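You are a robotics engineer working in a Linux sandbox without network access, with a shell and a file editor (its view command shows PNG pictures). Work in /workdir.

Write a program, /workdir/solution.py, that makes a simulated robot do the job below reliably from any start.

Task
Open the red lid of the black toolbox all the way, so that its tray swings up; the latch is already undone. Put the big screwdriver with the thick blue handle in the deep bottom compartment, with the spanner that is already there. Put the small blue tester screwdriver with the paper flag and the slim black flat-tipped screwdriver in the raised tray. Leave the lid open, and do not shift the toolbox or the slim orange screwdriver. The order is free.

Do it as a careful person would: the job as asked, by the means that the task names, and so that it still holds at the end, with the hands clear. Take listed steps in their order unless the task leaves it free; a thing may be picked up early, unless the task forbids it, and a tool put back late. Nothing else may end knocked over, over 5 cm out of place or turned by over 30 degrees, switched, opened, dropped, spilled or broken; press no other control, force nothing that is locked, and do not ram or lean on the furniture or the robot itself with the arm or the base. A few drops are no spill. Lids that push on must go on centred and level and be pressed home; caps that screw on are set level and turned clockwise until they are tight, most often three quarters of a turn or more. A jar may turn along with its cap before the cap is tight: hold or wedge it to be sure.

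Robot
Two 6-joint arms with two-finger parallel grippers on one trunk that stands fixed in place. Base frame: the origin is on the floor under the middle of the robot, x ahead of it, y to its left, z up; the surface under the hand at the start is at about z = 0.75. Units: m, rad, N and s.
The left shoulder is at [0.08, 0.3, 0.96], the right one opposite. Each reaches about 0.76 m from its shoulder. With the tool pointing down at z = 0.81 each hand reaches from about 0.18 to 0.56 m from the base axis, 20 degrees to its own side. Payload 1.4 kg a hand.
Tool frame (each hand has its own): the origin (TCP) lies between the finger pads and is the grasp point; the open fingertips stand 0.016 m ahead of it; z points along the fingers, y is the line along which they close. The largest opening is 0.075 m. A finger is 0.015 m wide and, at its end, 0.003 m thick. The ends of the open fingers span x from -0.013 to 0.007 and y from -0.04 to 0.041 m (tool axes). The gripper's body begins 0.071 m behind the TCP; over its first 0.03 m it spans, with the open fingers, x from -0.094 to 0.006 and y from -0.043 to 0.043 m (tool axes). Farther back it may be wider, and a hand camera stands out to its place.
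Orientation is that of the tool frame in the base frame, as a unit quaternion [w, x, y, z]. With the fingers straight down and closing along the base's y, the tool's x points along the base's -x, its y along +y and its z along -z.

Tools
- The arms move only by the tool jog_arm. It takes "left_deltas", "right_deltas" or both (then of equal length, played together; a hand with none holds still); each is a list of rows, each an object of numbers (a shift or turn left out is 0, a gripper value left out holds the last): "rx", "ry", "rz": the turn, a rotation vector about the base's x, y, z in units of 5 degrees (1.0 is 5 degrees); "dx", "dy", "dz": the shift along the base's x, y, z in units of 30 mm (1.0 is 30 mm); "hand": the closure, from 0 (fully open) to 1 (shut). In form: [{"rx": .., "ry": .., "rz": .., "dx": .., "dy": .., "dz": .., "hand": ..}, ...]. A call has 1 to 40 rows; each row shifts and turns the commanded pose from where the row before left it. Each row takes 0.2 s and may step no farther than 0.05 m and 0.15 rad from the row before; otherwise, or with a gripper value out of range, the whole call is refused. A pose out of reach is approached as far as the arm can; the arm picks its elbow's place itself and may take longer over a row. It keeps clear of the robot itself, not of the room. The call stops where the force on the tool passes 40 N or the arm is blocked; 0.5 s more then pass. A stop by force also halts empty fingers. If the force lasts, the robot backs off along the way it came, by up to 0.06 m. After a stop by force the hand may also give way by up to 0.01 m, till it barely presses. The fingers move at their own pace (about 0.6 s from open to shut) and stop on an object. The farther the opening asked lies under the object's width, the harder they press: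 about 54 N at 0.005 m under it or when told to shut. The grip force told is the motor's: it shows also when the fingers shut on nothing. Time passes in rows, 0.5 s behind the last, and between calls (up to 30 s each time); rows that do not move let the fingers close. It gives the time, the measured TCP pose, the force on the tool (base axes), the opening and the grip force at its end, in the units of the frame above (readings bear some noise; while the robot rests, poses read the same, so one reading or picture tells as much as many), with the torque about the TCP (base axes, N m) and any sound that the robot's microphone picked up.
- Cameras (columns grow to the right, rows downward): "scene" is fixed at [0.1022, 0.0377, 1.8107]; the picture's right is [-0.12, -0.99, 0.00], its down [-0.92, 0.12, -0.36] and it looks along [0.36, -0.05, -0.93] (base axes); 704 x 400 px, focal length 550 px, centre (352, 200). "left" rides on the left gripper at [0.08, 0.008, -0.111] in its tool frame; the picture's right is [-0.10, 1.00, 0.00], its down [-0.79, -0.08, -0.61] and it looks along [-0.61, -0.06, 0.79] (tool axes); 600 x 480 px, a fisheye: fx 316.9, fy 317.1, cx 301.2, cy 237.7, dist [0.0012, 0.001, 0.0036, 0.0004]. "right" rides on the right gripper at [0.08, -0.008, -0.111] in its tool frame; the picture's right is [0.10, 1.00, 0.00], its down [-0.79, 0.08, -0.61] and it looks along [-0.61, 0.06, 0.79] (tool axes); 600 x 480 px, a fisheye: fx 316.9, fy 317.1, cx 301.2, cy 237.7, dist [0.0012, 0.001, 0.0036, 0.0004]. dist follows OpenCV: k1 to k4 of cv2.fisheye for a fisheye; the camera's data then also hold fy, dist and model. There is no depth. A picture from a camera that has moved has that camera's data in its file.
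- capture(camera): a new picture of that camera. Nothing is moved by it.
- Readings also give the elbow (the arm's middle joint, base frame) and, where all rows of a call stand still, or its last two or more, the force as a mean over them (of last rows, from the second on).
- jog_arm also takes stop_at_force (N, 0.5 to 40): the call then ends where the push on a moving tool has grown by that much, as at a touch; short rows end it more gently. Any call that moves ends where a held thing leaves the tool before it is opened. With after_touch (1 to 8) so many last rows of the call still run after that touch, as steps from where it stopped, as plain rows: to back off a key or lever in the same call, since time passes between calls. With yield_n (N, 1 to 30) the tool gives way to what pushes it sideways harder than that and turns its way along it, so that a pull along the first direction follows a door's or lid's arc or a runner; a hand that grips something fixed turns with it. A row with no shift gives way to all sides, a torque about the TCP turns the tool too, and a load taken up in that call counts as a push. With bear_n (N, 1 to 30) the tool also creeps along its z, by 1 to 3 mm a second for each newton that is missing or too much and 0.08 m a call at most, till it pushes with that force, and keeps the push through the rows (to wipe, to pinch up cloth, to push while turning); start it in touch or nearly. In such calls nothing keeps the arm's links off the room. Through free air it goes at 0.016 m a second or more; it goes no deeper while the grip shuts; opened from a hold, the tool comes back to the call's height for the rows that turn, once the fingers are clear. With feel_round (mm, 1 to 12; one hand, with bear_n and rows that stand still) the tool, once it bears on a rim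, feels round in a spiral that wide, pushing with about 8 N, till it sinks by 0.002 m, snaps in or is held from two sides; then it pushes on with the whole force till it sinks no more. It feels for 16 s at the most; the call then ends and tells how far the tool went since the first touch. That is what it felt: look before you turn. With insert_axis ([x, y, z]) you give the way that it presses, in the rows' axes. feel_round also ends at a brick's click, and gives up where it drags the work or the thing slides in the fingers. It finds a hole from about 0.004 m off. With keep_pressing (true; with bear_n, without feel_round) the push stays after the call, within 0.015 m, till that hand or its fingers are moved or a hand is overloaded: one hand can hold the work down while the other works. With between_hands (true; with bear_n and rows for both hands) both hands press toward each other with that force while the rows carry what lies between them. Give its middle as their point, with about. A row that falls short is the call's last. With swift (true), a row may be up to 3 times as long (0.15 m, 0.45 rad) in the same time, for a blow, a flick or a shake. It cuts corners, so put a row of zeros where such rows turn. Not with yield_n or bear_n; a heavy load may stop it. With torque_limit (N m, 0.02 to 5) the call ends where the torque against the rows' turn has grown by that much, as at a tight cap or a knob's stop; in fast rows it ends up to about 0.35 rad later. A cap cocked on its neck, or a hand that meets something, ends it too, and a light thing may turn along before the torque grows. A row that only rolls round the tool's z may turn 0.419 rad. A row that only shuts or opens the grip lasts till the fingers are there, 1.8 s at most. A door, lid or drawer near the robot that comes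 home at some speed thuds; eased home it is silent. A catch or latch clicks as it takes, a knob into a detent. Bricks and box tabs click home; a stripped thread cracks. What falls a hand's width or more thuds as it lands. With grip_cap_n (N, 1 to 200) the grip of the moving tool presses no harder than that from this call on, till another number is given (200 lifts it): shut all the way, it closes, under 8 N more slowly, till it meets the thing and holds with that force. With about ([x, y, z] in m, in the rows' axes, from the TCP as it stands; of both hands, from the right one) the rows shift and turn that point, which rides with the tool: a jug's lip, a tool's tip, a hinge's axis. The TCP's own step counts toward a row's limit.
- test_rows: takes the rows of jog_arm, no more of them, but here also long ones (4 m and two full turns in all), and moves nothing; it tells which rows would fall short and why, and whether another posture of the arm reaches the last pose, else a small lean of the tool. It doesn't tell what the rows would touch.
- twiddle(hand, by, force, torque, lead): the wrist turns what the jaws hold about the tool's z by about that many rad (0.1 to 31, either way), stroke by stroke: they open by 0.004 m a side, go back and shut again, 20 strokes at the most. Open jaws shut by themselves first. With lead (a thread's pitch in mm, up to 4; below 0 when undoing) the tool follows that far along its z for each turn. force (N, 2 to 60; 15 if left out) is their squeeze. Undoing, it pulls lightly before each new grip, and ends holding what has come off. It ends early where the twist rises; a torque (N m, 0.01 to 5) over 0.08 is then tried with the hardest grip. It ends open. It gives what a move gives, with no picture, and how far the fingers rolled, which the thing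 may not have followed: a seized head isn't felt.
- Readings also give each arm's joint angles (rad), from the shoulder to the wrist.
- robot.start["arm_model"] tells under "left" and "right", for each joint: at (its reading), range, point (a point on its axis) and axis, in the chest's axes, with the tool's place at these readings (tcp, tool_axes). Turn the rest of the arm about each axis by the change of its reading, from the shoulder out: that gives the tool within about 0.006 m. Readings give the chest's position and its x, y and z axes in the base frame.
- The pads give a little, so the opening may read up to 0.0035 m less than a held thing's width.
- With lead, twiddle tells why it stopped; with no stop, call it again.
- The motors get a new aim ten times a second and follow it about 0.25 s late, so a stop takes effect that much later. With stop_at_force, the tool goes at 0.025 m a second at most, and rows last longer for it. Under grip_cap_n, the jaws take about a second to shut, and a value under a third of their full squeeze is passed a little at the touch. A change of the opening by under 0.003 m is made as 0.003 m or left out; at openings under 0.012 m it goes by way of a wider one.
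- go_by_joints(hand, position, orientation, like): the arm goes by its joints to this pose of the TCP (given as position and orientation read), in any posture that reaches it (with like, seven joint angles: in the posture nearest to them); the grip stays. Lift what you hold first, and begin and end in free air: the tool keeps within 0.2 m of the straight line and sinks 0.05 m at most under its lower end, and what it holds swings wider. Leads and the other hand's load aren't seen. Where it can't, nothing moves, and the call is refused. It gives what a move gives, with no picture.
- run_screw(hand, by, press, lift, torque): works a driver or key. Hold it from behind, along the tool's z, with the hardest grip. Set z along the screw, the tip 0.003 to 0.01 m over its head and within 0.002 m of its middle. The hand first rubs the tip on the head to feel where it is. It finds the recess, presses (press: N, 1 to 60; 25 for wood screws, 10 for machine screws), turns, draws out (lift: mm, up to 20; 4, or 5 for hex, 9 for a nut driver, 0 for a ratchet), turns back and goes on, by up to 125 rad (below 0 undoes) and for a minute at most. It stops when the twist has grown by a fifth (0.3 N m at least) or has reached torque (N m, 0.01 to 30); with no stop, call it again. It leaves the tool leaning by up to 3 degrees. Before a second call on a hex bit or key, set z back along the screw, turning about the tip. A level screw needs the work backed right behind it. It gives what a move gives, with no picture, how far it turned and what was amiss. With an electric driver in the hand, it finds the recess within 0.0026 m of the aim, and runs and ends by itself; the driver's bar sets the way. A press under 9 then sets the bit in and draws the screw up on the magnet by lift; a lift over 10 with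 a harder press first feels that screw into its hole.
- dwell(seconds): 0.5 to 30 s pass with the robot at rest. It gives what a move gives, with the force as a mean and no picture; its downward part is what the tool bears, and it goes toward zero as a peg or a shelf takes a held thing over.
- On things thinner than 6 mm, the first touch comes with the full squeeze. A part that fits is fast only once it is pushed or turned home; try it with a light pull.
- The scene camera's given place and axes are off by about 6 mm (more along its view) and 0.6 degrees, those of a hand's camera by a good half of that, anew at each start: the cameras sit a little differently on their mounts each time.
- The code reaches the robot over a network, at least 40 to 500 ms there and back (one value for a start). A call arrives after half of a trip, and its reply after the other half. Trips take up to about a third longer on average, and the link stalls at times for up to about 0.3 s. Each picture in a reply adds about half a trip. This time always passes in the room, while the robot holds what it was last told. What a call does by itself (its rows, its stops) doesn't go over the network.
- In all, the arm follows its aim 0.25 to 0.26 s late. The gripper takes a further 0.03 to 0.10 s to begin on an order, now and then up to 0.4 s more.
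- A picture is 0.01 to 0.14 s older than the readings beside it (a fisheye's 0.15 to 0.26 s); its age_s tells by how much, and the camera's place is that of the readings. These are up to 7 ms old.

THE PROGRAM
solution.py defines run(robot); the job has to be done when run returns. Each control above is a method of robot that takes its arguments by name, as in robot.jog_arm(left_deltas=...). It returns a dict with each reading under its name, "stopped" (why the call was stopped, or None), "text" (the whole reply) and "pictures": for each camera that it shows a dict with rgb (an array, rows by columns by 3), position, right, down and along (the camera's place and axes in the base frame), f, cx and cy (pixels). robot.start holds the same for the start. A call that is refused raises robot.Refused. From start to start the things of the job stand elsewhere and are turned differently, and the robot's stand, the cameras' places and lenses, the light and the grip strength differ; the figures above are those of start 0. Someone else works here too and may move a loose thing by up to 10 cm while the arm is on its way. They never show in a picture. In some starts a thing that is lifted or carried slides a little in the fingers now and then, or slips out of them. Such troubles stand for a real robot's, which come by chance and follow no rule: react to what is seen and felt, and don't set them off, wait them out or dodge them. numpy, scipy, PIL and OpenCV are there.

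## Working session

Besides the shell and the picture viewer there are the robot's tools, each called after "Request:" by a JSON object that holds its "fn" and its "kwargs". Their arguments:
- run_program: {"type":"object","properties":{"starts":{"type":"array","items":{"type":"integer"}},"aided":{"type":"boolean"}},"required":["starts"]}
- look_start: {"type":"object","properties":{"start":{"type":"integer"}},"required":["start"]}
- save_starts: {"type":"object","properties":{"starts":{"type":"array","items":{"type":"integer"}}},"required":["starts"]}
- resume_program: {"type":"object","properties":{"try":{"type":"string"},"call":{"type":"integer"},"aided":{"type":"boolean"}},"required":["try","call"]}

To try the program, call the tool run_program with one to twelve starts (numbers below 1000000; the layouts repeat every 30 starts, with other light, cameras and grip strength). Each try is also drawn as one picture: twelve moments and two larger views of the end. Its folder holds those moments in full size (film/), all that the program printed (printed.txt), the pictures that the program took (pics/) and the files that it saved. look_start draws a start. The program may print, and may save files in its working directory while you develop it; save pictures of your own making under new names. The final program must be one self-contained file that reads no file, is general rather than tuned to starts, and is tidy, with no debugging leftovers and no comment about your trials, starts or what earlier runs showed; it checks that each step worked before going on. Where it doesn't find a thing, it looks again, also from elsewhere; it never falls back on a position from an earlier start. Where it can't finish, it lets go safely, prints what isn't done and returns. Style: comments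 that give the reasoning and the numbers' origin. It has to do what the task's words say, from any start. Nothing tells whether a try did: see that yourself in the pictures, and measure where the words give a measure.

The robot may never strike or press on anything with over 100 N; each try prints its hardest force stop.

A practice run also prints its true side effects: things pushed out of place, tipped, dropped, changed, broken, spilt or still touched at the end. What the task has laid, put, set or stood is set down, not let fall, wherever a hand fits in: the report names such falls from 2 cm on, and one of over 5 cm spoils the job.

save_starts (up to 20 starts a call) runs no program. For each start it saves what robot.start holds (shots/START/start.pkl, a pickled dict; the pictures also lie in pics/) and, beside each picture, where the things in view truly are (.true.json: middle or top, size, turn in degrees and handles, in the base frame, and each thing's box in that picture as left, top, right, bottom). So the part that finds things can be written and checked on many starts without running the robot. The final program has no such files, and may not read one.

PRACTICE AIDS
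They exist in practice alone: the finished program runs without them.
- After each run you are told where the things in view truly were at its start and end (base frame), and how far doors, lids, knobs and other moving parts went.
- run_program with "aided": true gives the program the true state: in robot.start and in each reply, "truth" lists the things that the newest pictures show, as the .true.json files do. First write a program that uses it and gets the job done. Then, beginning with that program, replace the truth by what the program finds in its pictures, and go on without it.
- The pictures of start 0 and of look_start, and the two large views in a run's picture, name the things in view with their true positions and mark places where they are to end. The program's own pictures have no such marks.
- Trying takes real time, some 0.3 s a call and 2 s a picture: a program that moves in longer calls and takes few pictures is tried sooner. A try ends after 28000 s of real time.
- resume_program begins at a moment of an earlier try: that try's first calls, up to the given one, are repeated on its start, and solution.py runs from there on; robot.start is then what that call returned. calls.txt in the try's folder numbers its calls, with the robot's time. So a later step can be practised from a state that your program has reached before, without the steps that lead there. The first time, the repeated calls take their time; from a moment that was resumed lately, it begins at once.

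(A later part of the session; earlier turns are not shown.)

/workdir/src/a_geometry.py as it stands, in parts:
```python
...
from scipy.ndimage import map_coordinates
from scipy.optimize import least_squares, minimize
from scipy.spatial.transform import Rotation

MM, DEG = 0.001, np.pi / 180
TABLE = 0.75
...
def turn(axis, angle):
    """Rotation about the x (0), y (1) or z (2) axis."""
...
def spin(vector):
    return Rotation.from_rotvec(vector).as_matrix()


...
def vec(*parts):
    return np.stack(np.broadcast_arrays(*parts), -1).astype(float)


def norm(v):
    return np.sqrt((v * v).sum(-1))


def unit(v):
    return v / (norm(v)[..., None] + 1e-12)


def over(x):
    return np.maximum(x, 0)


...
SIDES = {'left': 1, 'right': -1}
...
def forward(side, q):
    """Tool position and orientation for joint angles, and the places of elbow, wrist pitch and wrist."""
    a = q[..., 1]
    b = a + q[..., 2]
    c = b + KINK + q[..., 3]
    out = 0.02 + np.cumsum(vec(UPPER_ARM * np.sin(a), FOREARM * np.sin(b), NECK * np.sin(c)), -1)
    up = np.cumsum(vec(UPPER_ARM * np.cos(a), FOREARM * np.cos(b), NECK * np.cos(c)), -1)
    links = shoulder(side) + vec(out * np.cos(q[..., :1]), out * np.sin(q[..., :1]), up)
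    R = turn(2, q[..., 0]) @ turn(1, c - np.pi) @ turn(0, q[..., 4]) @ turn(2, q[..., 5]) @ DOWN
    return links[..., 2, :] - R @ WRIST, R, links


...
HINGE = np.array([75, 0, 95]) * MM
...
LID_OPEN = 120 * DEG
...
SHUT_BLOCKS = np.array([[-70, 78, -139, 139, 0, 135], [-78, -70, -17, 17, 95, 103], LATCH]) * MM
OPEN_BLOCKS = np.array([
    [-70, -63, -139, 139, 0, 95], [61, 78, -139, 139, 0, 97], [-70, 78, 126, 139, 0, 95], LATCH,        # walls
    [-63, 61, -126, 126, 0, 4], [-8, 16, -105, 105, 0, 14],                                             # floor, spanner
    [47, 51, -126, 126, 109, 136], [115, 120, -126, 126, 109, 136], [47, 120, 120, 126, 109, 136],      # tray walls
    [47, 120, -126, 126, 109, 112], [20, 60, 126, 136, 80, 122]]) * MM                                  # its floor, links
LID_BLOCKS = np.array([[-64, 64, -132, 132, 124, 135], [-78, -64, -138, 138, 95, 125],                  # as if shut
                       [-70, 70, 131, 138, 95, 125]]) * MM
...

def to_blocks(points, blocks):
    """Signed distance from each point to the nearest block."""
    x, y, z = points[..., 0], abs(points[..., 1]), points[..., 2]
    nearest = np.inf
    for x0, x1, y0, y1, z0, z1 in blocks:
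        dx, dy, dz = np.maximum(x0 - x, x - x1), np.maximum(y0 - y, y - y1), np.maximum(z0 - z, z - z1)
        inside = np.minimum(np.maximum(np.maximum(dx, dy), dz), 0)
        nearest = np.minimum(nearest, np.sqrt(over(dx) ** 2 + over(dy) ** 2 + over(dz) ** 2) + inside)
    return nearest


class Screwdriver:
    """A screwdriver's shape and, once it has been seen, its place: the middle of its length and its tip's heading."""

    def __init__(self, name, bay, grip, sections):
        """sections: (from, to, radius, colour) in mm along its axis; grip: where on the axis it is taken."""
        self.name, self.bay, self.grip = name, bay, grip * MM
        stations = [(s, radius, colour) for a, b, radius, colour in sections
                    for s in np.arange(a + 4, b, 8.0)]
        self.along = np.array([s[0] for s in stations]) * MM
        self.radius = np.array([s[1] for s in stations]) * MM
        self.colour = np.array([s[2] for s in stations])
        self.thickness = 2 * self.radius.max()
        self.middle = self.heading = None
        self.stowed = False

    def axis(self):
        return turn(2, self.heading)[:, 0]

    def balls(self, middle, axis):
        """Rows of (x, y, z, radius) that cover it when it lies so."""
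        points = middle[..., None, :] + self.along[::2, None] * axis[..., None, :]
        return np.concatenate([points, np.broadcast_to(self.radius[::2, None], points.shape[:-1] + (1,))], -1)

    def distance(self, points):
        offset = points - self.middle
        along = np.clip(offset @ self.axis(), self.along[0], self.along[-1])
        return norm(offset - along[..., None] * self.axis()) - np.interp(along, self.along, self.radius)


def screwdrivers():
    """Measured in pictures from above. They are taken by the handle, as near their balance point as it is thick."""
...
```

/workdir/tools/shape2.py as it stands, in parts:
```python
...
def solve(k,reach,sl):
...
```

```bash
cd /workdir; python3 - <<'E'
s=open('src/a_geometry.py').read()
s=s.replace("""from scipy.optimize import least_squares, minimize
""","""from scipy.optimize import minimize
from scipy.spatial import ConvexHull
""")
a=s.index('def to_blocks'); b=s.index('class Screwdriver')
s=s[:a]+'''class DistanceField:
    """Signed distance to the toolbox, shut or open, tabulated every 2.5 mm out to 80 mm from it."""
    CELL, CORNER, CELLS = 0.0025, np.array([-0.175, 0.0, 0.0]), (182, 89, 128)

    def __init__(self, is_open):
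        grid = self.CORNER + self.CELL * np.moveaxis(np.indices(self.CELLS), 0, -1)
        self.table = self.to_blocks(grid, OPEN_BLOCKS if is_open else SHUT_BLOCKS)
        if is_open:
            self.table = np.minimum(self.table, self.to_blocks(HINGE + (grid - HINGE) @ turn(1, LID_OPEN), LID_BLOCKS))

    @staticmethod
    def to_blocks(points, blocks):
        nearest = np.inf
        for block in blocks:
            dx, dy, dz = (np.maximum(block[2 * k] - points[..., k], points[..., k] - block[2 * k + 1]) for k in range(3))
            inside = np.minimum(np.maximum(np.maximum(dx, dy), dz), 0)
            nearest = np.minimum(nearest, np.sqrt(over(dx) ** 2 + over(dy) ** 2 + over(dz) ** 2) + inside)
        return nearest

    def __call__(self, points):
        cells = (vec(points[..., 0], abs(points[..., 1]), points[..., 2]) - self.CORNER) / self.CELL
        return map_coordinates(self.table, np.moveaxis(cells, -1, 0), order=1, mode='nearest')


'''+s[b:]
open('src/a_geometry.py','w').write(s)
E
cat > src/b_vision.py <<'E'
# ------------------------------------------------------------------------------------------------------------ vision

class View:
    """A picture with its lens. eye and axes (rows: right, down, along) say where it was taken from."""

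    def __init__(self, picture):
        self.lens = picture
        self.eye = np.array(picture['position'], float)
        self.axes = np.array([picture[k] for k in ('right', 'down', 'along')], float)
        rgb = cv2.GaussianBlur(picture['rgb'].astype(np.float32), (0, 0), 0.8)
        other = rgb[..., 1:].max(-1)
        self.redness = rgb[..., 0] - 1.25 * other                   # linear, so that an edge lies at its half height
        self.chroma = (rgb[..., 0] - other) / (rgb[..., 0] + 6)     # lid over 0.45, table under 0.3, in sun or shade
        self.grey = rgb.mean(-1)
        self.log = np.log(rgb + 6)                                  # a shadow shifts all three alike; 6 damps the grain
        self.free = np.zeros(self.grey.shape, np.uint8)             # where neither the robot nor the frame is
        self.free[4:-4, 4:-4] = 1
        if 'dist' in picture:
            rows, columns = np.indices(self.free.shape)
            self.free[np.hypot(columns - picture['cx'], rows - picture['cy']) > 1.05 * picture['f']] = 0

    def project(self, points):
        c, lens = (points - self.eye) @ self.axes.T, self.lens
        off = np.hypot(c[..., 0], c[..., 1]) + 1e-12
        if 'dist' in lens:
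            angle = np.arctan2(off, c[..., 2])
            scale = angle * np.polyval([*lens['dist'][::-1], 1], angle ** 2) / off
        else:
            scale = 1 / np.maximum(c[..., 2], 1e-3)
        return vec(lens['cx'] + lens['f'] * scale * c[..., 0], lens['cy'] + lens.get('fy', lens['f']) * scale * c[..., 1])

    @staticmethod
    def sample(image, pixels, order=1):
        at = np.moveaxis(pixels[..., ::-1], -1, 0)
        if image.ndim == 2:
            return map_coordinates(image, at, order=order, mode='nearest')
        return np.stack([map_coordinates(image[..., k], at, order=order, mode='nearest') for k in range(3)], -1)

    def shows(self, pixels):
        return self.sample(self.free, pixels, 0) > 0

    def hide(self, corners, pad):
        """Marks the convex hull of these points as hidden, with pad pixels round it."""
        steps = np.linspace(0, 1, 5)[:, None, None, None]
        pixels = self.project(corners[:, None] + steps * (corners - corners[:, None])).reshape(-1, 2)
        hull = cv2.convexHull(np.clip(pixels, -3000, 3000).astype(np.int32))
        cv2.fillConvexPoly(self.free, hull, 0)
        cv2.polylines(self.free, [hull], True, 0, 2 * pad + 1)

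    def normals(self, points, tangents, outward):
        """Pixels of points on an outline, and its outward normals there."""
        pixels = self.project(points)
        t = unit(self.project(points + 1e-4 * tangents) - pixels)
        n = vec(t[:, 1], -t[:, 0])
        return pixels, n * np.sign((n * (self.project(points + 1e-4 * outward) - pixels)).sum(-1))[:, None]

    def seek(self, pixels, normals, reach, red):
        """The clearest edge within reach along each normal: from red to not red, or from dark to lighter."""
        if not len(pixels):
            return pixels, np.zeros(0, bool)
        steps, half = np.arange(-reach - 3, reach + 3.01, 0.5), 6
        across = np.array([-1.5, 0, 1.5])[:, None, None, None] * vec(normals[:, 1], -normals[:, 0])[:, None]
        lines = pixels[:, None] + steps[:, None] * normals[:, None] + across
        chroma = self.sample(self.chroma, lines).mean(0)
        level = self.sample(self.redness if red else -self.grey, lines).mean(0)
        before, after = level[:, half - 3:-half - 3], level[:, half + 3:3 - half]
        if red:
            clear = (before - after) / 4 * (chroma[:, :-2 * half] > 0.38) * (level[:, 2 * half:] < 0.4 * level[:, :-2 * half])
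        else:
            clear = np.log((2 - after) / (2 - before)) / 0.2
        clear *= chroma[:, 2 * half:] < 0.42
        best, rows = clear.argmax(1), np.arange(len(pixels))
        # The area under the step places the edge to a fraction of a pixel, however blurred it is.
        step = level[rows[:, None], best[:, None] + np.arange(2 * half + 1)]
        high, low = step[:, :2].mean(1)[:, None], step[:, -2:].mean(1)[:, None]
        area = np.clip((step - low) / np.maximum(high - low, 1e-3), 0, 1).sum(1)
        hits = pixels + (steps[best + half] + (area - half - 0.5) / 2)[:, None] * normals
        return hits, (clear[rows, best] > 1) & (best > 0) & (best < clear.shape[1] - 1) & self.shows(hits)


def fit_edges(edges, place, guess, covariance, reaches):
    """Fits parameters, known beforehand as guess and covariance, so that a model's outline meets the picture's edges.

    edges(x, reach) gives model points, the pixels found for them, the normals there and how many were looked for;
    place(x, points) gives the model points' pixels. Returns x, its covariance, and the number and share that fit.
    """
    x, prior = guess.copy(), np.linalg.inv(covariance)
    for reach in reaches:
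        points, hits, normals, sought = edges(x, reach)
        if len(points) < 10:
            return guess, covariance, 0, 0.0
        misses = np.array([((place(x + d, points) - hits) * normals).sum(-1)
                           for d in np.vstack([0 * x, 1e-6 * np.eye(len(x))])])
        miss, slope, step = misses[0], (misses[1:] - misses[0]).T / 1e-6, 0 * x
        scale = max(0.7, reach / 5)
        for widen in (3, 2, 1.5, 1, 1, 1):
            # Cauchy weights; neighbouring points share the model's faults, so each counts as three times as noisy.
            weight = 1 / (1 + ((miss + slope @ step) / (scale * widen)) ** 2) / (3 * scale) ** 2
            known = slope.T @ (weight[:, None] * slope) + prior
            step = np.linalg.solve(known, -slope.T @ (weight * miss) - prior @ (x - guess))
        x = x + step
    good = int((abs(miss + slope @ step) < 1.5).sum())
    return x, np.linalg.inv(known), good, good / sought


class Solid:
    """A convex part of the toolbox, stacked from rounded rectangles: (half length in x, in y, corner radius, z) in mm."""

    def __init__(self, red, rings, x=0.0, swing=0.0):
        arc = np.arange(4)[:, None] * np.pi / 2 + np.linspace(0, np.pi / 2, 5)
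        sx, sy = np.array([[1], [-1], [-1], [1]]), np.array([[1], [1], [-1], [-1]])
        corners = np.vstack([vec(x + sx * (a - r) + r * np.cos(arc), sy * (b - r) + r * np.sin(arc), z).reshape(-1, 3)
                             for a, b, r, z in rings]) * MM
        corners = HINGE + (corners - HINGE) @ turn(1, swing).T
        hull = ConvexHull(corners)
        edges = [(f, g, *np.delete(hull.simplices[f], k)) for f, others in enumerate(hull.neighbors)
                 for k, g in enumerate(others) if g > f]
        self.red, self.planes, self.centre = red, hull.equations, corners.mean(0)
        self.faces, self.ends = np.array(edges)[:, :2], corners[np.array(edges)[:, 2:]]

    def outline(self, eye, spacing):
        """Points on its outline as seen from eye, spacing radians apart, with their tangents and outward directions."""
        facing = (self.planes[:, :3] @ eye + self.planes[:, 3] > 0)[self.faces]
        a, b = np.moveaxis(self.ends[facing[:, 0] != facing[:, 1]], 1, 0)
        reached = np.r_[0, np.cumsum(norm(unit(a - eye) - unit(b - eye)))]
        at = np.interp(np.arange(spacing / 2, reached[-1], spacing), reached, np.arange(len(reached)))
        a, b = a[at.astype(int)], b[at.astype(int)]
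        outward = unit(np.cross(b - a, a - eye))
        return a + (at % 1)[:, None] * (b - a), unit(b - a), outward * np.sign(outward @ (eye - self.centre))[:, None]

    def covers(self, eye, points):
        """Whether the rays from eye through these points meet it."""
        height, climb = self.planes[:, :3] @ eye + self.planes[:, 3], (points - eye) @ self.planes[:, :3].T
        meets = -height / np.where(abs(climb) < 1e-12, 1e-12, climb)
        return np.where(climb < 0, meets, 0).max(-1) < np.where(climb >= 0, meets, np.inf).min(-1)


def box_solids(is_open):
    """The parts whose outlines show, those that cover others first."""
    lid = Solid(True, [(69.8, 137.9, 13.8, 95), (64.6, 132.7, 10.4, 119.6), (62.6, 130.7, 12.7, 123.9),
                       (56.5, 124.6, 13.3, 132.5)], swing=LID_OPEN * is_open)
    rim = Solid(False, [(69.2, 138.5, 15.1, 85.3), (69.2, 138.5, 15.1, 95)])
    body = Solid(False, [(61.9, 127.2, 15.4, 2.7), (67.3, 135, 15.9, 85.3)])
    tray = Solid(False, [(33, 122, 5, 110), (35.5, 124.5, 5, 136)], x=83)
    return [tray, rim, body, lid] if is_open else [lid, rim, body]


def paint(solids, eye, points):
    """What the rays through these points should show: 0 background, 1 the red lid, 2 black plastic."""
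    seen = np.zeros(points.shape[:-1], int)
    for solid in solids[::-1]:
        seen[solid.covers(eye, points)] = 1 if solid.red else 2
    return seen


def box_edges(view, solids, reach):
    """The edges that the box should show and those found for them. The view is placed in the box frame."""
    found, sought, pixel = [], 0, 1 / view.lens['f']
    for solid in solids:
        points, tangents, outward = solid.outline(view.eye, (5 if 'dist' in view.lens else 3) * pixel)
        offsets = np.array([-5, -2, 2, 5])[:, None, None] * pixel * norm(points - view.eye)[:, None] * outward
        far_in, inside, outside, far_out = paint(solids, view.eye, points + offsets)
        pixels, normals = view.normals(points, tangents, outward)
        plain = (inside == (1 if solid.red else 2)) & (inside != outside) & (far_out != inside) & view.shows(pixels)
        plain &= (far_out == outside) & (far_in == inside) & ((view.project(points + offsets[3]) - pixels) ** 2).any(-1)
        normals[outside == 1] *= -1
        for red in (True, False):
            # Shadows make dark edges too, so a far search trusts only the red ones.
            chosen = plain & (((inside == 1) | (outside == 1)) == red) & (red or reach < 20)
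            hits, ok = view.seek(pixels[chosen], normals[chosen], reach, red)
            found.append((points[chosen][ok], hits[ok], normals[chosen][ok]))
            sought += chosen.sum()
    return (*(np.vstack(part) for part in zip(*found)), sought)


def find_lid(view):
    """x, y and heading of the shut lid in a picture from above, or None: the red patch that has its size."""
    cell = 0.004
    grid = vec(np.arange(0.26, 0.9, cell)[None], np.arange(-0.65, 0.65, cell)[:, None], TABLE + 0.12)
    red = (view.sample(view.chroma, view.project(grid)) > 0.42).astype(np.uint8)
    red = cv2.morphologyEx(red, cv2.MORPH_CLOSE, np.ones((5, 5), np.uint8))
    red = cv2.morphologyEx(red, cv2.MORPH_OPEN, np.ones((5, 5), np.uint8))
    best = None
    for contour in cv2.findContours(red, cv2.RETR_EXTERNAL, cv2.CHAIN_APPROX_NONE)[0]:
        centre, size, angle = cv2.minAreaRect(contour)
        wrong = norm(np.sort(size) * cell - [0.14, 0.276])
        if wrong < 0.05 and (best is None or wrong < best[0]):
            heading = (angle + 90 * (size[0] > size[1]) + 90) % 180 - 90     # the latch is on the robot's side
            best = wrong, np.r_[grid[0, 0, :2] + np.array(centre) * cell, heading * DEG]
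    return best and best[1]


# The hand cameras sit up to some millimetres off their given places, which is too much for the 8 mm catch. The outline
# of the open fingers tells where they are. These are that outline's lines for the right hand, in mm in the tool frame,
# each with its outward direction; the left hand is the mirror image.
FINGER_LINES = [([(7, -39.3, 14.5), (7, -43, -10), (7, -57.2, -46)], (0, -1, 0)),
                ([(7, 39.3, 14.5), (7, 43.1, -10), (7, 58.9, -50)], (0, 1, 0)),
                ([(-6.2, -37.5, 15), (-20.3, -37.5, -3), (-41.4, -37.5, -40)], (0, 1, 0)),
                ([(-4, 37.5, 15), (-19.4, 37.5, -3), (-43.8, 37.5, -40)], (0, -1, 0)),
                ([(7, -24, -65.2), (7, -5, -65.2)], (0, 0, 1)), ([(7, 2, -75.3), (7, 18, -75.3)], (0, 0, 1))]


def given_mount(side):
    """A hand camera's place and axes in the tool frame, as the data sheet has them."""
    return (np.array([0.0804, 0.0079 * side, -0.111]),
            np.array([[-0.0982 * side, 0.9952, 0], [-0.7871, -0.0778 * side, -0.612], [-0.609, -0.06 * side, 0.7909]]))


def find_mount(view, side):
    """The camera's true mount, from a picture of the open fingers, and how many outline points bear it out."""
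    rows = []
    for line, outward in FINGER_LINES:
        for a, b in zip(np.array(line), np.array(line[1:])):
            count = int(norm(b - a) / 2)
            rows += [(MM * (a + (b - a) * (k + 0.5) / count), unit(b - a), outward) for k in range(count)]
    points, tangents, outward = np.moveaxis(np.array(rows) * [1, -side, 1], 1, 0)
    eye, axes = given_mount(side)

    def place(x, chosen):
        view.eye, view.axes = eye + x[:3], axes @ spin(x[3:]).T
        return view.project(chosen)

    def edges(x, reach):
        place(x, points)
        pixels, normals = view.normals(points, tangents, outward)
        hits, ok = view.seek(pixels, normals, reach, False)
        return points[ok], hits[ok], normals[ok], len(points)

    x, _, good, _ = fit_edges(edges, place, np.zeros(6), np.diag(np.repeat([0.005, 0.008], 3) ** 2), (16, 10, 6, 4, 3))
    place(x, points)
    return good, (view.eye, view.axes)


def tint(colour, step):
    """How strongly a step in log colour, from the background to a thing, speaks for that colour; about 1 if it is."""
    bluer, darker = step[..., 2] - step[..., 0], -step.mean(-1)
    if colour == 'blue':
        return (bluer - 0.15) / 0.6
    if colour == 'orange':
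        return -bluer / 0.5
    if colour == 'black':
        return darker / 0.5 - over(bluer - 0.45) / 0.2 - over(-bluer - 0.15) / 0.2
    return abs(darker) / 0.2                    # steel is lighter or darker, as the light falls


def likeness(view, tool, rows):
    """How well the picture shows this screwdriver at each row of (x, y, z, heading); up to 1.

    Every 8 mm along it, its colour must stand out from both sides, which no shadow's edge or larger thing does.
    """
    axis = vec(np.cos(rows[:, 3]), np.sin(rows[:, 3]), 0)[:, None]
    beyond = tool.along[0] - np.array([0.009, 0.015])
    along, radius = np.r_[tool.along, beyond], np.r_[tool.radius, [tool.radius[0]] * 2]
    points = rows[:, None, :3] + along[:, None] * axis
    rays = points - view.eye
    pad = np.maximum(0.003, 1.8 * norm(rays) / view.lens['f'])
    lanes = np.stack(np.broadcast_arrays(-radius - pad, radius + pad, -0.6 * radius, 0, 0.6 * radius))
    pixels = view.project(points + lanes[..., None] * unit(np.cross(axis, rays)))
    colours, shown = view.sample(view.log, pixels), view.shows(pixels).all(0)
    steps = colours[2:].mean(0) - colours[:2]
    wanted = np.r_[tool.colour, [tool.colour[1]] * 2]
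    marks = np.zeros(shown.shape)
    for colour in set(wanted):
        marks[:, wanted == colour] = np.tanh(over(tint(colour, steps[:, :, wanted == colour])).min(0))
    marks[:, -2:] *= -1                         # the handle must end where the model does
    weight = np.where(wanted == 'metal', 0.5, 1.0)
    # Hidden stations are left out, but not more than a quarter of them.
    whole = np.maximum((weight * shown)[:, :-2].sum(1), 0.75 * weight[:-2].sum())
    return (marks * weight * shown).sum(1) / whole


def spot(view, tool, floor, centre, reach, allowed):
    """The best match (likeness, middle, heading) with the handle within reach of centre, on a floor at that height."""
    cell, height = 0.003, floor + tool.thickness / 2
    span = np.arange(-reach, reach, cell)
    grid = vec(centre[0] + span[:, None], centre[1] + span, height)
    pixels = view.project(grid)
    flat = (view.sample(view.log, pixels) * 45).astype(np.uint8)
    stands_out = tint(tool.colour[3], (flat.astype(np.float32) - cv2.medianBlur(flat, 23)) / 45)
    stands_out = cv2.GaussianBlur(stands_out, (0, 0), tool.thickness / cell / 4) * view.shows(pixels) * allowed(grid)
    ridge = (stands_out > 0.35) & (stands_out > 0.85 * cv2.dilate(stands_out, np.ones((3, 3), np.uint8)))
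    ridge &= np.indices(ridge.shape).sum(0) % 2 == 0
    if not ridge.any():
        return 0.0, None, None
    seeds = grid[ridge][np.argsort(-stands_out[ridge])[:500]]
    rows = np.array([[*seed, heading] for seed in seeds for heading in np.arange(0, 360, 10) * DEG])

    def rate(handles):
        middles = handles.copy()
        middles[:, :2] -= tool.grip * vec(np.cos(handles[:, 3]), np.sin(handles[:, 3]))
        return likeness(view, tool, middles), middles

    random = np.random.default_rng(0)
    for keep, scatter in ((60, 1.0), (30, 0.7), (12, 0.4), (6, 0.2), (3, 0.1)):
        best = rows[np.argsort(-rate(rows)[0])[:keep]]
        rows = np.vstack([best, np.repeat(best, 1200 // keep, 0)])
        rows[keep:] += scatter * random.normal(size=rows[keep:].shape) * [0.003, 0.003, 0, 3 * DEG]
    scores, middles = rate(rows)
    return scores.max(), middles[scores.argmax(), :3], middles[scores.argmax(), 3]


E
cat > /tmp/v1.py <<'E'
import sys,pickle,time
exec(open('src/a_geometry.py').read()+open('src/b_vision.py').read())
np.set_printoptions(precision=1,suppress=True,linewidth=170)
L=pickle.load(open('/tmp/L.pkl','rb'))
names=['big cross-head screwdriver','slim flat screwdriver','mains tester screwdriver','slim cross-head screwdriver']
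for s in range(30):
    S=pickle.load(open(f'shots/{s}/start.pkl','rb')); v=View(S['pictures']['scene']); t0=time.time()
    b=find_lid(v); true=np.array(L[s]['toolbox lid']['centre'])
    out=f'{s:2d} '+(str(np.r_[(b[:2]-true[:2])*1e3,b[2]/DEG]) if b is not None else 'none').ljust(20)
    for t,n in zip(screwdrivers(),names):
        sc,m,h=spot(v,t,TABLE,true,0.55,lambda g:(g[...,0]>0.3)&(g[...,0]<0.85))
        T=L[s].get(n)
        out+=f'| {sc:.2f} '+(f"{norm(m[:2]-T['centre'][:2])*1e3:4.0f} {(h/DEG-T['yaw']+180)%360-180:4.0f} " if T and m is not None else '   -    - ')
    ms=[find_mount(View(S['pictures'][h]),SIDES[h]) for h in SIDES]
    print(out,[(m[0],((m[1][0]-given_mount(sd)[0])*1e3).round(1).tolist()) for m,sd in zip(ms,(1,-1))],f'{time.time()-t0:.1f}')
E
export OMP_NUM_THREADS=1; python3 /tmp/v1.py
```

```text
 0 [-21.  -1.   0.]    | 0.88   10   -1 | 0.73  743  -80 | 0.71   12   -0 | 0.75  394   91  [(136, [5.2, 1.8, -0.9]), (127, [-1.1, -0.2, -1.6])] 1.7
 1 [-6.  2.  0.]       | 0.86    1    0 | 0.82  678   93 | 0.69    1    0 | 0.86  436  -89  [(143, [1.5, -2.6, -4.6]), (103, [0.1, 3.2, 2.2])] 1.6
 2 none                | 0.73    2    0 | 0.85  259  -76 | 0.76    7   -0 | 0.75  425   88  [(144, [-0.5, 2.1, -2.0]), (43, [0.9, 0.6, -1.5])] 1.6
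 3 [ 7. -2.  0.]       | 0.85    6    0 | 0.85  142  -41 | 0.72    9    1 | 0.93  532    1  [(144, [3.5, 0.8, -5.4]), (115, [-1.2, 0.7, 5.9])] 1.5
 4 [15. 11.  0.]       | 0.82    8    2 | 0.69    5    1 | 0.60   10   -2 | 0.63    5    4  [(137, [-2.3, -0.4, -0.9]), (99, [0.8, 3.4, 4.3])] 1.6
 5 none                | 0.65   10   -1 | 0.87  323   89 | 0.70   10   -1 | 0.89  348   89  [(143, [-5.3, -0.5, 2.4]), (118, [1.7, 1.7, -3.5])] 1.2
 6 [  3. -12.   0.]    | 0.79   13    1 | 0.84   16    0 | 0.81   17    0 | 0.72  511 -180  [(145, [1.2, 0.1, 0.0]), (105, [-4.2, 0.2, 3.6])] 1.3
 7 none                | 0.66   16    1 | 0.83  504 -119 | 0.65   13    0 | 0.81  345   89  [(143, [-0.3, 0.6, 0.7]), (96, [4.0, -0.1, -4.3])] 1.1
 8 [-13.   5.   0.]    | 0.85   14    1 | 0.84  299   31 | 0.74   15    1 | 0.86  545    1  [(134, [2.2, -0.6, -2.8]), (120, [1.2, 1.4, 2.3])] 1.5
 9 [-4.  8.  0.]       | 0.91    8   -0 | 0.80  232  -62 | 0.76   10    1 | 0.79  544    1  [(130, [1.4, -4.0, -5.8]), (119, [-9.0, -1.2, 9.4])] 1.6
10 [-7.  2.  0.]       | 0.63  311  -46 | 0.64  270  172 | 0.76    8    1 | 0.72  424  -89  [(126, [2.2, 1.4, -1.0]), (139, [3.5, 1.0, -6.2])] 1.6
11 [  0. -10.   0.]    | 0.68    8    1 | 0.87  312  -95 | 0.65    9    0 | 0.90  364   90  [(140, [3.1, -1.3, -6.0]), (124, [-2.0, 0.0, 2.5])] 1.3
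12 [17. -5.  0.]       | 0.90   18    1 | 0.89   17   -0 | 0.82   14   -1 | 0.81  536  178  [(131, [-4.5, -2.7, 3.5]), (131, [-4.2, -1.1, 2.5])] 1.7
13 [-9. -8.  0.]       | 0.88    8    0 | 0.95  442   66 | 0.89    4    0 | 0.48  325  -97  [(137, [1.4, -2.7, -0.9]), (103, [-6.3, -1.7, 6.2])] 1.5
14 [-3. -5.  0.]       | 0.67   10   -0 | 0.88  854 -116 | 0.67    9    1 | 0.84  430  -89  [(127, [-2.6, 1.4, 1.0]), (139, [4.2, 1.8, -2.2])] 1.3
15 [-1. 11.  0.]       | 0.77   17    0 | 0.90   11   -0 | 0.84   11    0 | 0.88  553  179  [(74, [1.9, -0.4, 1.4]), (143, [0.6, 2.1, -0.9])] 1.4
16 none                | 0.67    6    0 | 0.86  303 -157 | 0.82   10    1 | 0.84  423   88  [(139, [5.1, 3.2, -6.2]), (70, [1.5, -1.4, -3.2])] 1.2
17 [-3. -2.  0.]       | 0.62  487  -85 | 0.85  766   33 | 0.71   11   -1 | 0.80  352   92  [(138, [-0.4, 1.8, 2.9]), (127, [-2.9, 2.8, 6.3])] 1.5
18 none                | 0.68   12    2 | 0.82   12   -0 | 0.71    8    0 | 0.93  487  -92  [(145, [2.6, 1.6, 0.1]), (29, [1.3, -1.2, -0.9])] 1.1
19 [-8. -0.  0.]       | 0.73    5    1 | 0.84    5    0 | 0.52  319  -98 | 0.77  391   92  [(141, [0.2, 1.4, -0.0]), (143, [1.6, 0.2, -2.8])] 1.6
20 none                | 0.82   17    1 | 0.89  524   94 | 0.65   20   -0 | 0.91  559    2  [(144, [-4.7, -0.3, 0.5]), (73, [-3.4, 1.6, 0.7])] 1.2
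21 none                | 0.57   85  179 | 0.88  699   95 | 0.67   14    0 | 0.87  350   90  [(135, [1.4, -5.0, -2.7]), (131, [2.6, 0.2, -5.6])] 1.5
22 [-11.  -4.   0.]    | 0.59  530   91 | 0.89  300   32 | 0.77   10    0 | 0.80  358   89  [(110, [0.9, -2.7, -1.7]), (142, [-0.8, 1.2, -0.2])] 1.2
23 [2.3 9.9 1.2]       | 0.58  466   -4 | 0.90  624  173 | 0.57   11    0 | 0.76  440  -89  [(144, [1.7, 0.2, -3.7]), (120, [-3.2, -3.8, -0.2])] 1.3
24 [ 9. -0.  0.]       | 0.70   13   -0 | 0.87  442    1 | 0.71   11   -1 | 0.88  472  -89  [(144, [-0.2, -1.5, 0.1]), (138, [-2.2, -0.9, 8.6])] 1.0
25 [1. 9. 0.]          | 0.71    7   -0 | 0.86  759   47 | 0.66    7    0 | 0.73  440  -89  [(140, [-5.5, 0.6, 0.9]), (116, [-4.2, -0.1, 1.0])] 1.5
26 [-3. 27.  0.]       | 0.83   11    2 | 0.89  355   41 | 0.66   13    1 | 0.86  297 -180  [(102, [-0.0, 2.3, -2.2]), (143, [-2.8, 1.0, 4.8])] 1.3
27 [-6. -2.  0.]       | 0.74    8    3 | 0.90  277   20 | 0.84    3    0 | 0.73  420   88  [(138, [-3.9, 2.9, -3.6]), (106, [-1.6, -2.9, -5.8])] 1.7
28 [5. 4. 0.]          | 0.72    7   -0 | 0.90  812 -134 | 0.72    6   -0 | 0.89  531  180  [(135, [0.3, -1.9, -3.4]), (133, [0.3, 1.6, 0.7])] 1.5
29 [ 1. -2.  0.]       | 0.86    3   -0 | 0.88    3    1 | 0.71    3   -1 | 0.85  396   92  [(123, [-1.5, -0.6, 0.7]), (128, [0.3, 0.0, -4.2])] 1.3
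```

```bash
cd /workdir; ls; ls src tools runs; wc -l src/*; cat src/a_geometry.py
```

```text
pics
runs
shots
solution.py
src
start0
tools
runs:
002_start1
004_start0
005_start19
006_start0
006_start12
006_start39
007_start0
008_start0

src:
a_geometry.py
b_vision.py
d_plan.py

tools:
base.py
cal.py
cam.py
e1.py
e2.py
e3.py
e4.py
e5.py
fingers.py
fit.py
fit2.py
kin.py
mk.sh
mont.py
shape.py
shape2.py
shape3.py
truth_table.py
  260 src/a_geometry.py
  301 src/b_vision.py
   89 src/d_plan.py
  650 total
"""Opens the toolbox and stows three screwdrivers in it.

The arms' readings are off by millimetres and degrees, and the box is so light that a finger drags it. So the box
itself serves as the calibration target: every picture of it refines one estimate of the box's place and of the arms'
and cameras' errors. Grasps, places and paths are then planned against a model of the box and the hands.

Lengths are in metres and angles in radians, except in tables that are marked as mm.
"""
import cv2
import numpy as np
from scipy.interpolate import BSpline
from scipy.ndimage import map_coordinates
from scipy.optimize import minimize
from scipy.spatial import ConvexHull
from scipy.spatial.transform import Rotation

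MM, DEG = 0.001, np.pi / 180
TABLE = 0.75
UP = np.array([0.0, 0.0, 1.0])


class Setback(Exception):
    """A step did not work out; the job goes on with a fresh look."""


# ---------------------------------------------------------------------------------------------------------- geometry
# These helpers take single values or stacks of them alike.

def turn(axis, angle):
    """Rotation about the x (0), y (1) or z (2) axis."""
    i, j = (axis + 1) % 3, (axis + 2) % 3
    R = np.zeros(np.shape(angle) + (3, 3))
    R[..., axis, axis] = 1
    R[..., i, i] = R[..., j, j] = np.cos(angle)
    R[..., j, i] = np.sin(angle)
    R[..., i, j] = -np.sin(angle)
    return R


def spin(vector):
    return Rotation.from_rotvec(vector).as_matrix()


def rotvec(R):
    return Rotation.from_matrix(R).as_rotvec()


def apply(R, v):
    return (R @ np.asarray(v)[..., None])[..., 0]


def vec(*parts):
    return np.stack(np.broadcast_arrays(*parts), -1).astype(float)


def norm(v):
    return np.sqrt((v * v).sum(-1))


def unit(v):
    return v / (norm(v)[..., None] + 1e-12)


def over(x):
    return np.maximum(x, 0)


def lowest(cost, low, high, starts, rounds=40):
    """Minimises a cost that takes a stack of parameter rows, from each start. Returns (cost, parameters)."""
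    low, span = np.asarray(low, float), np.asarray(high, float) - low
    probe = np.vstack([np.zeros(len(low)), 1e-4 * np.eye(len(low))])

    def with_slope(u):
        c = cost(low + (u + probe) * span)
        return c[0], (c[1:] - c[0]) / 1e-4

    fits = [minimize(with_slope, np.clip((s - low) / (span + 1e-12), 0, 1), jac=True, method='L-BFGS-B',
                     bounds=[(0, 1)] * len(low), options={'maxiter': rounds, 'maxfun': 2 * rounds, 'ftol': 1e-4})
            for s in starts]
    best = min(fits, key=lambda fit: fit.fun)
    return best.fun, low + best.x * span


def search(cost, low, high, samples=300, keep=3):
    """The same for a cost with several valleys: starts from the best of many random samples."""
    rows = np.random.default_rng(0).uniform(low, high, (samples, len(low)))
    return lowest(cost, low, high, rows[np.argsort(cost(rows))[:keep]])


# -------------------------------------------------------------------------------------------------------- kinematics
# Link lengths and ranges are those of robot.start["arm_model"]. The joints are: swing about the vertical, shoulder
# pitch, elbow (0 is straight), wrist pitch, wrist yaw and tool roll.

SIDES = {'left': 1, 'right': -1}
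UPPER_ARM, FOREARM, NECK, KINK = 0.264, 0.2522, 0.074, 0.2402
WRIST = np.array([-0.0443, 0, -0.167])          # where the last two axes cross, in the tool frame
DOWN = np.diag([-1.0, 1.0, -1.0])               # the tool pointing straight down
JOINT_HIGH = np.array([2.0, 2.059, 2.81, 1.536, 1.45, 2.059])
JOINT_LOW = np.array([-2.0, -1.536, 0.0, -1.536, -1.45, -2.059])


def shoulder(side):
    return np.array([0.06, 0.3 * side, 0.96])


def forward(side, q):
    """Tool position and orientation for joint angles, and the places of elbow, wrist pitch and wrist."""
    a = q[..., 1]
    b = a + q[..., 2]
    c = b + KINK + q[..., 3]
    out = 0.02 + np.cumsum(vec(UPPER_ARM * np.sin(a), FOREARM * np.sin(b), NECK * np.sin(c)), -1)
    up = np.cumsum(vec(UPPER_ARM * np.cos(a), FOREARM * np.cos(b), NECK * np.cos(c)), -1)
    links = shoulder(side) + vec(out * np.cos(q[..., :1]), out * np.sin(q[..., :1]), up)
    R = turn(2, q[..., 0]) @ turn(1, c - np.pi) @ turn(0, q[..., 4]) @ turn(2, q[..., 5]) @ DOWN
    return links[..., 2, :] - R @ WRIST, R, links


def inverse(side, p, R):
    """Joint angles for a tool pose. Out of reach the elbow angle comes out negative, the more so the farther."""
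    w = p + R @ WRIST - shoulder(side)
    swing = np.arctan2(w[..., 1], w[..., 0])
    M = turn(2, -swing) @ R @ DOWN
    c = np.pi + np.arctan2(M[..., 0, 2], M[..., 2, 2])
    x = np.hypot(w[..., 0], w[..., 1]) - 0.02 - NECK * np.sin(c)
    z = w[..., 2] - NECK * np.cos(c)
    cos = (x * x + z * z - UPPER_ARM ** 2 - FOREARM ** 2) / (2 * UPPER_ARM * FOREARM)
    elbow = np.arccos(np.clip(cos, -1, 1))
    a = np.arctan2(x, z) - np.arctan2(FOREARM * np.sin(elbow), UPPER_ARM + FOREARM * np.cos(elbow))
    return vec(swing, a, elbow - np.sqrt(2 * over(cos - 1)), c - a - elbow - KINK,
               -np.arcsin(np.clip(M[..., 1, 2], -1, 1)), np.arctan2(M[..., 1, 0], M[..., 1, 1]))


def spare(q):
    """How far each joint is from its limit. For the elbow this is the reach that is left, 0.1 for each 10 mm."""
    room = np.minimum(q - JOINT_LOW, JOINT_HIGH - q)
    room[..., 2] = np.minimum(0.645 * q[..., 2] * abs(q[..., 2]), JOINT_HIGH[2] - q[..., 2])
    return room


def strain(q):
    """Cost of a posture: nothing with 0.2 to spare, which covers the arm's errors, and steep under 0.08."""
    room = spare(q)
    return ((over(0.2 - room) / 0.1) ** 2 + (over(0.08 - room) / 0.015) ** 2).sum(-1)


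def attitude(heading, pitch=0.0, lean=0.0):
    """The tool over a rod that lies along heading: pitched along the rod, and leaning about it."""
    return turn(2, heading) @ turn(0, lean) @ turn(1, -np.asarray(pitch)) @ DOWN


# ------------------------------------------------------------------------------------------------------------ shapes
# The hand, in mm in the tool frame. The body is as the robot's data sheet gives it. The fingers are wedges, measured
# in the hand cameras' pictures; each row is a section: its z, its far edge in x (the near one is at 7), its thickness.

FULL_OPENING = 0.075
FINGER = np.array([[14.5, -5, 3], [5, -13, 4], [-5, -21, 5], [-16, -28, 8], [-28, -36, 13], [-40, -43, 18],
                   [-52, -52, 22], [-65, -60, 22]]) * MM
TIP_CORNERS = np.array([[7, 0, 14.5], [-5, 0, 14.5]]) * MM
BODY_BALLS = np.array(
    [[x, y, -84, 16] for x in (-80, -56, -32, -8) for y in (-29, -10, 10, 29)]
    + [[x, y, z, 0] for x in (-94, -61, -27, 6) for y in (-43, 43) for z in (-68, -100)]
    + [[-44, 0, -125, 36], [88, 0, -121, 22]]                           # roll motor and camera
    + [[x, 0, -125, 11] for x in (0, 20, 40, 60)]) * MM                 # the camera's stalk
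LINK_RADIUS = 0.045


def hand_balls(opening):
    """Rows of (x, y, z, radius) that cover a hand; the fingers come first."""
    fingers = [[x, s * (opening / 2 + thick - MM), z, MM]
               for z, far, thick in FINGER for x in np.linspace(far, 7 * MM, 3) for s in (1, -1)]
    return np.vstack([fingers, BODY_BALLS])


FINGER_BALLS = 6 * len(FINGER)

# The toolbox, in mm, measured by fitting pictures taken from several sides. Its frame stands on the table under the
# middle of the shut lid, with x toward the hinge. Blocks are (x0, x1, y0, y1, z0, z1) and mirrored in y.
HINGE = np.array([75, 0, 95]) * MM
LID_RADIUS = 0.145                              # from the hinge to the lid's front face; the catch stands out 8 mm more
LID_OPEN = 120 * DEG
LATCH = [-92, -69, -24, 24, 48, 86]
SHUT_BLOCKS = np.array([[-70, 78, -139, 139, 0, 135], [-78, -70, -17, 17, 95, 103], LATCH]) * MM
OPEN_BLOCKS = np.array([
    [-70, -63, -139, 139, 0, 95], [61, 78, -139, 139, 0, 97], [-70, 78, 126, 139, 0, 95], LATCH,        # walls
    [-63, 61, -126, 126, 0, 4], [-8, 16, -105, 105, 0, 14],                                             # floor, spanner
    [47, 51, -126, 126, 109, 136], [115, 120, -126, 126, 109, 136], [47, 120, 120, 126, 109, 136],      # tray walls
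    [47, 120, -126, 126, 109, 112], [20, 60, 126, 136, 80, 122]]) * MM                                  # its floor, links
LID_BLOCKS = np.array([[-64, 64, -132, 132, 124, 135], [-78, -64, -138, 138, 95, 125],                  # as if shut
                       [-70, 70, 131, 138, 95, 125]]) * MM
# Where a screwdriver's middle may be laid: ranges of x and y, the floor's height, and the most that it may lie askew.
# The tray's left end is kept free for the bits that lie there.
BAYS = {'bottom': ((-0.05, 0.045), (-0.035, 0.04), 0.004, 35 * DEG),
        'tray': ((0.06, 0.106), (-0.04, 0.005), 0.112, 8 * DEG)}


class DistanceField:
    """Signed distance to the toolbox, shut or open, tabulated every 2.5 mm out to 80 mm from it."""
    CELL, CORNER, CELLS = 0.0025, np.array([-0.175, 0.0, 0.0]), (182, 89, 128)

    def __init__(self, is_open):
        grid = self.CORNER + self.CELL * np.moveaxis(np.indices(self.CELLS), 0, -1)
        self.table = self.to_blocks(grid, OPEN_BLOCKS if is_open else SHUT_BLOCKS)
        if is_open:
            self.table = np.minimum(self.table, self.to_blocks(HINGE + (grid - HINGE) @ turn(1, LID_OPEN), LID_BLOCKS))

    @staticmethod
    def to_blocks(points, blocks):
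        nearest = np.inf
        for block in blocks:
            dx, dy, dz = (np.maximum(block[2 * k] - points[..., k], points[..., k] - block[2 * k + 1]) for k in range(3))
            inside = np.minimum(np.maximum(np.maximum(dx, dy), dz), 0)
            nearest = np.minimum(nearest, np.sqrt(over(dx) ** 2 + over(dy) ** 2 + over(dz) ** 2) + inside)
        return nearest

    def __call__(self, points):
        cells = (vec(points[..., 0], abs(points[..., 1]), points[..., 2]) - self.CORNER) / self.CELL
        return map_coordinates(self.table, np.moveaxis(cells, -1, 0), order=1, mode='nearest')


class Screwdriver:
    """A screwdriver's shape and, once it has been seen, its place: the middle of its length and its tip's heading."""

    def __init__(self, name, bay, grip, sections):
        """sections: (from, to, radius, colour) in mm along its axis; grip: where on the axis it is taken."""
        self.name, self.bay, self.grip = name, bay, grip * MM
        stations = [(s, radius, colour) for a, b, radius, colour in sections
                    for s in np.arange(a + 4, b, 8.0)]
        self.along = np.array([s[0] for s in stations]) * MM
        self.radius = np.array([s[1] for s in stations]) * MM
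        self.colour = np.array([s[2] for s in stations])
        self.thickness = 2 * self.radius.max()
        self.middle = self.heading = None
        self.stowed = False

    def axis(self):
        return turn(2, self.heading)[:, 0]

    def balls(self, middle, axis):
        """Rows of (x, y, z, radius) that cover it when it lies so."""
        points = middle[..., None, :] + self.along[::2, None] * axis[..., None, :]
        return np.concatenate([points, np.broadcast_to(self.radius[::2, None], points.shape[:-1] + (1,))], -1)

    def distance(self, points):
        offset = points - self.middle
        along = np.clip(offset @ self.axis(), self.along[0], self.along[-1])
        return norm(offset - along[..., None] * self.axis()) - np.interp(along, self.along, self.radius)


def screwdrivers():
    """Measured in pictures from above. They are taken by the handle, as near their balance point as it is thick."""
    return [
        Screwdriver('the big blue screwdriver', 'bottom', -38,
                    [(-79, -31, 12.5, 'blue'), (-31, -15, 11, 'blue'), (-15, 9, 9, 'blue'), (9, 79, 2.3, 'metal')]),
        Screwdriver('the slim black screwdriver', 'tray', -26, [(-67, 3, 5.2, 'black'), (3, 67, 1.7, 'metal')]),
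        Screwdriver('the blue tester', 'tray', -34,
                    [(-68, -60, 6.5, 'orange'), (-58, -18, 7, 'blue'), (-18, 6, 4.5, 'blue'), (20, 52, 3, 'blue'),
                     (52, 68, 1.3, 'metal')]),
        Screwdriver('the orange screwdriver', None, -26, [(-68, 2, 5.2, 'orange'), (2, 68, 1.7, 'metal')])]
```

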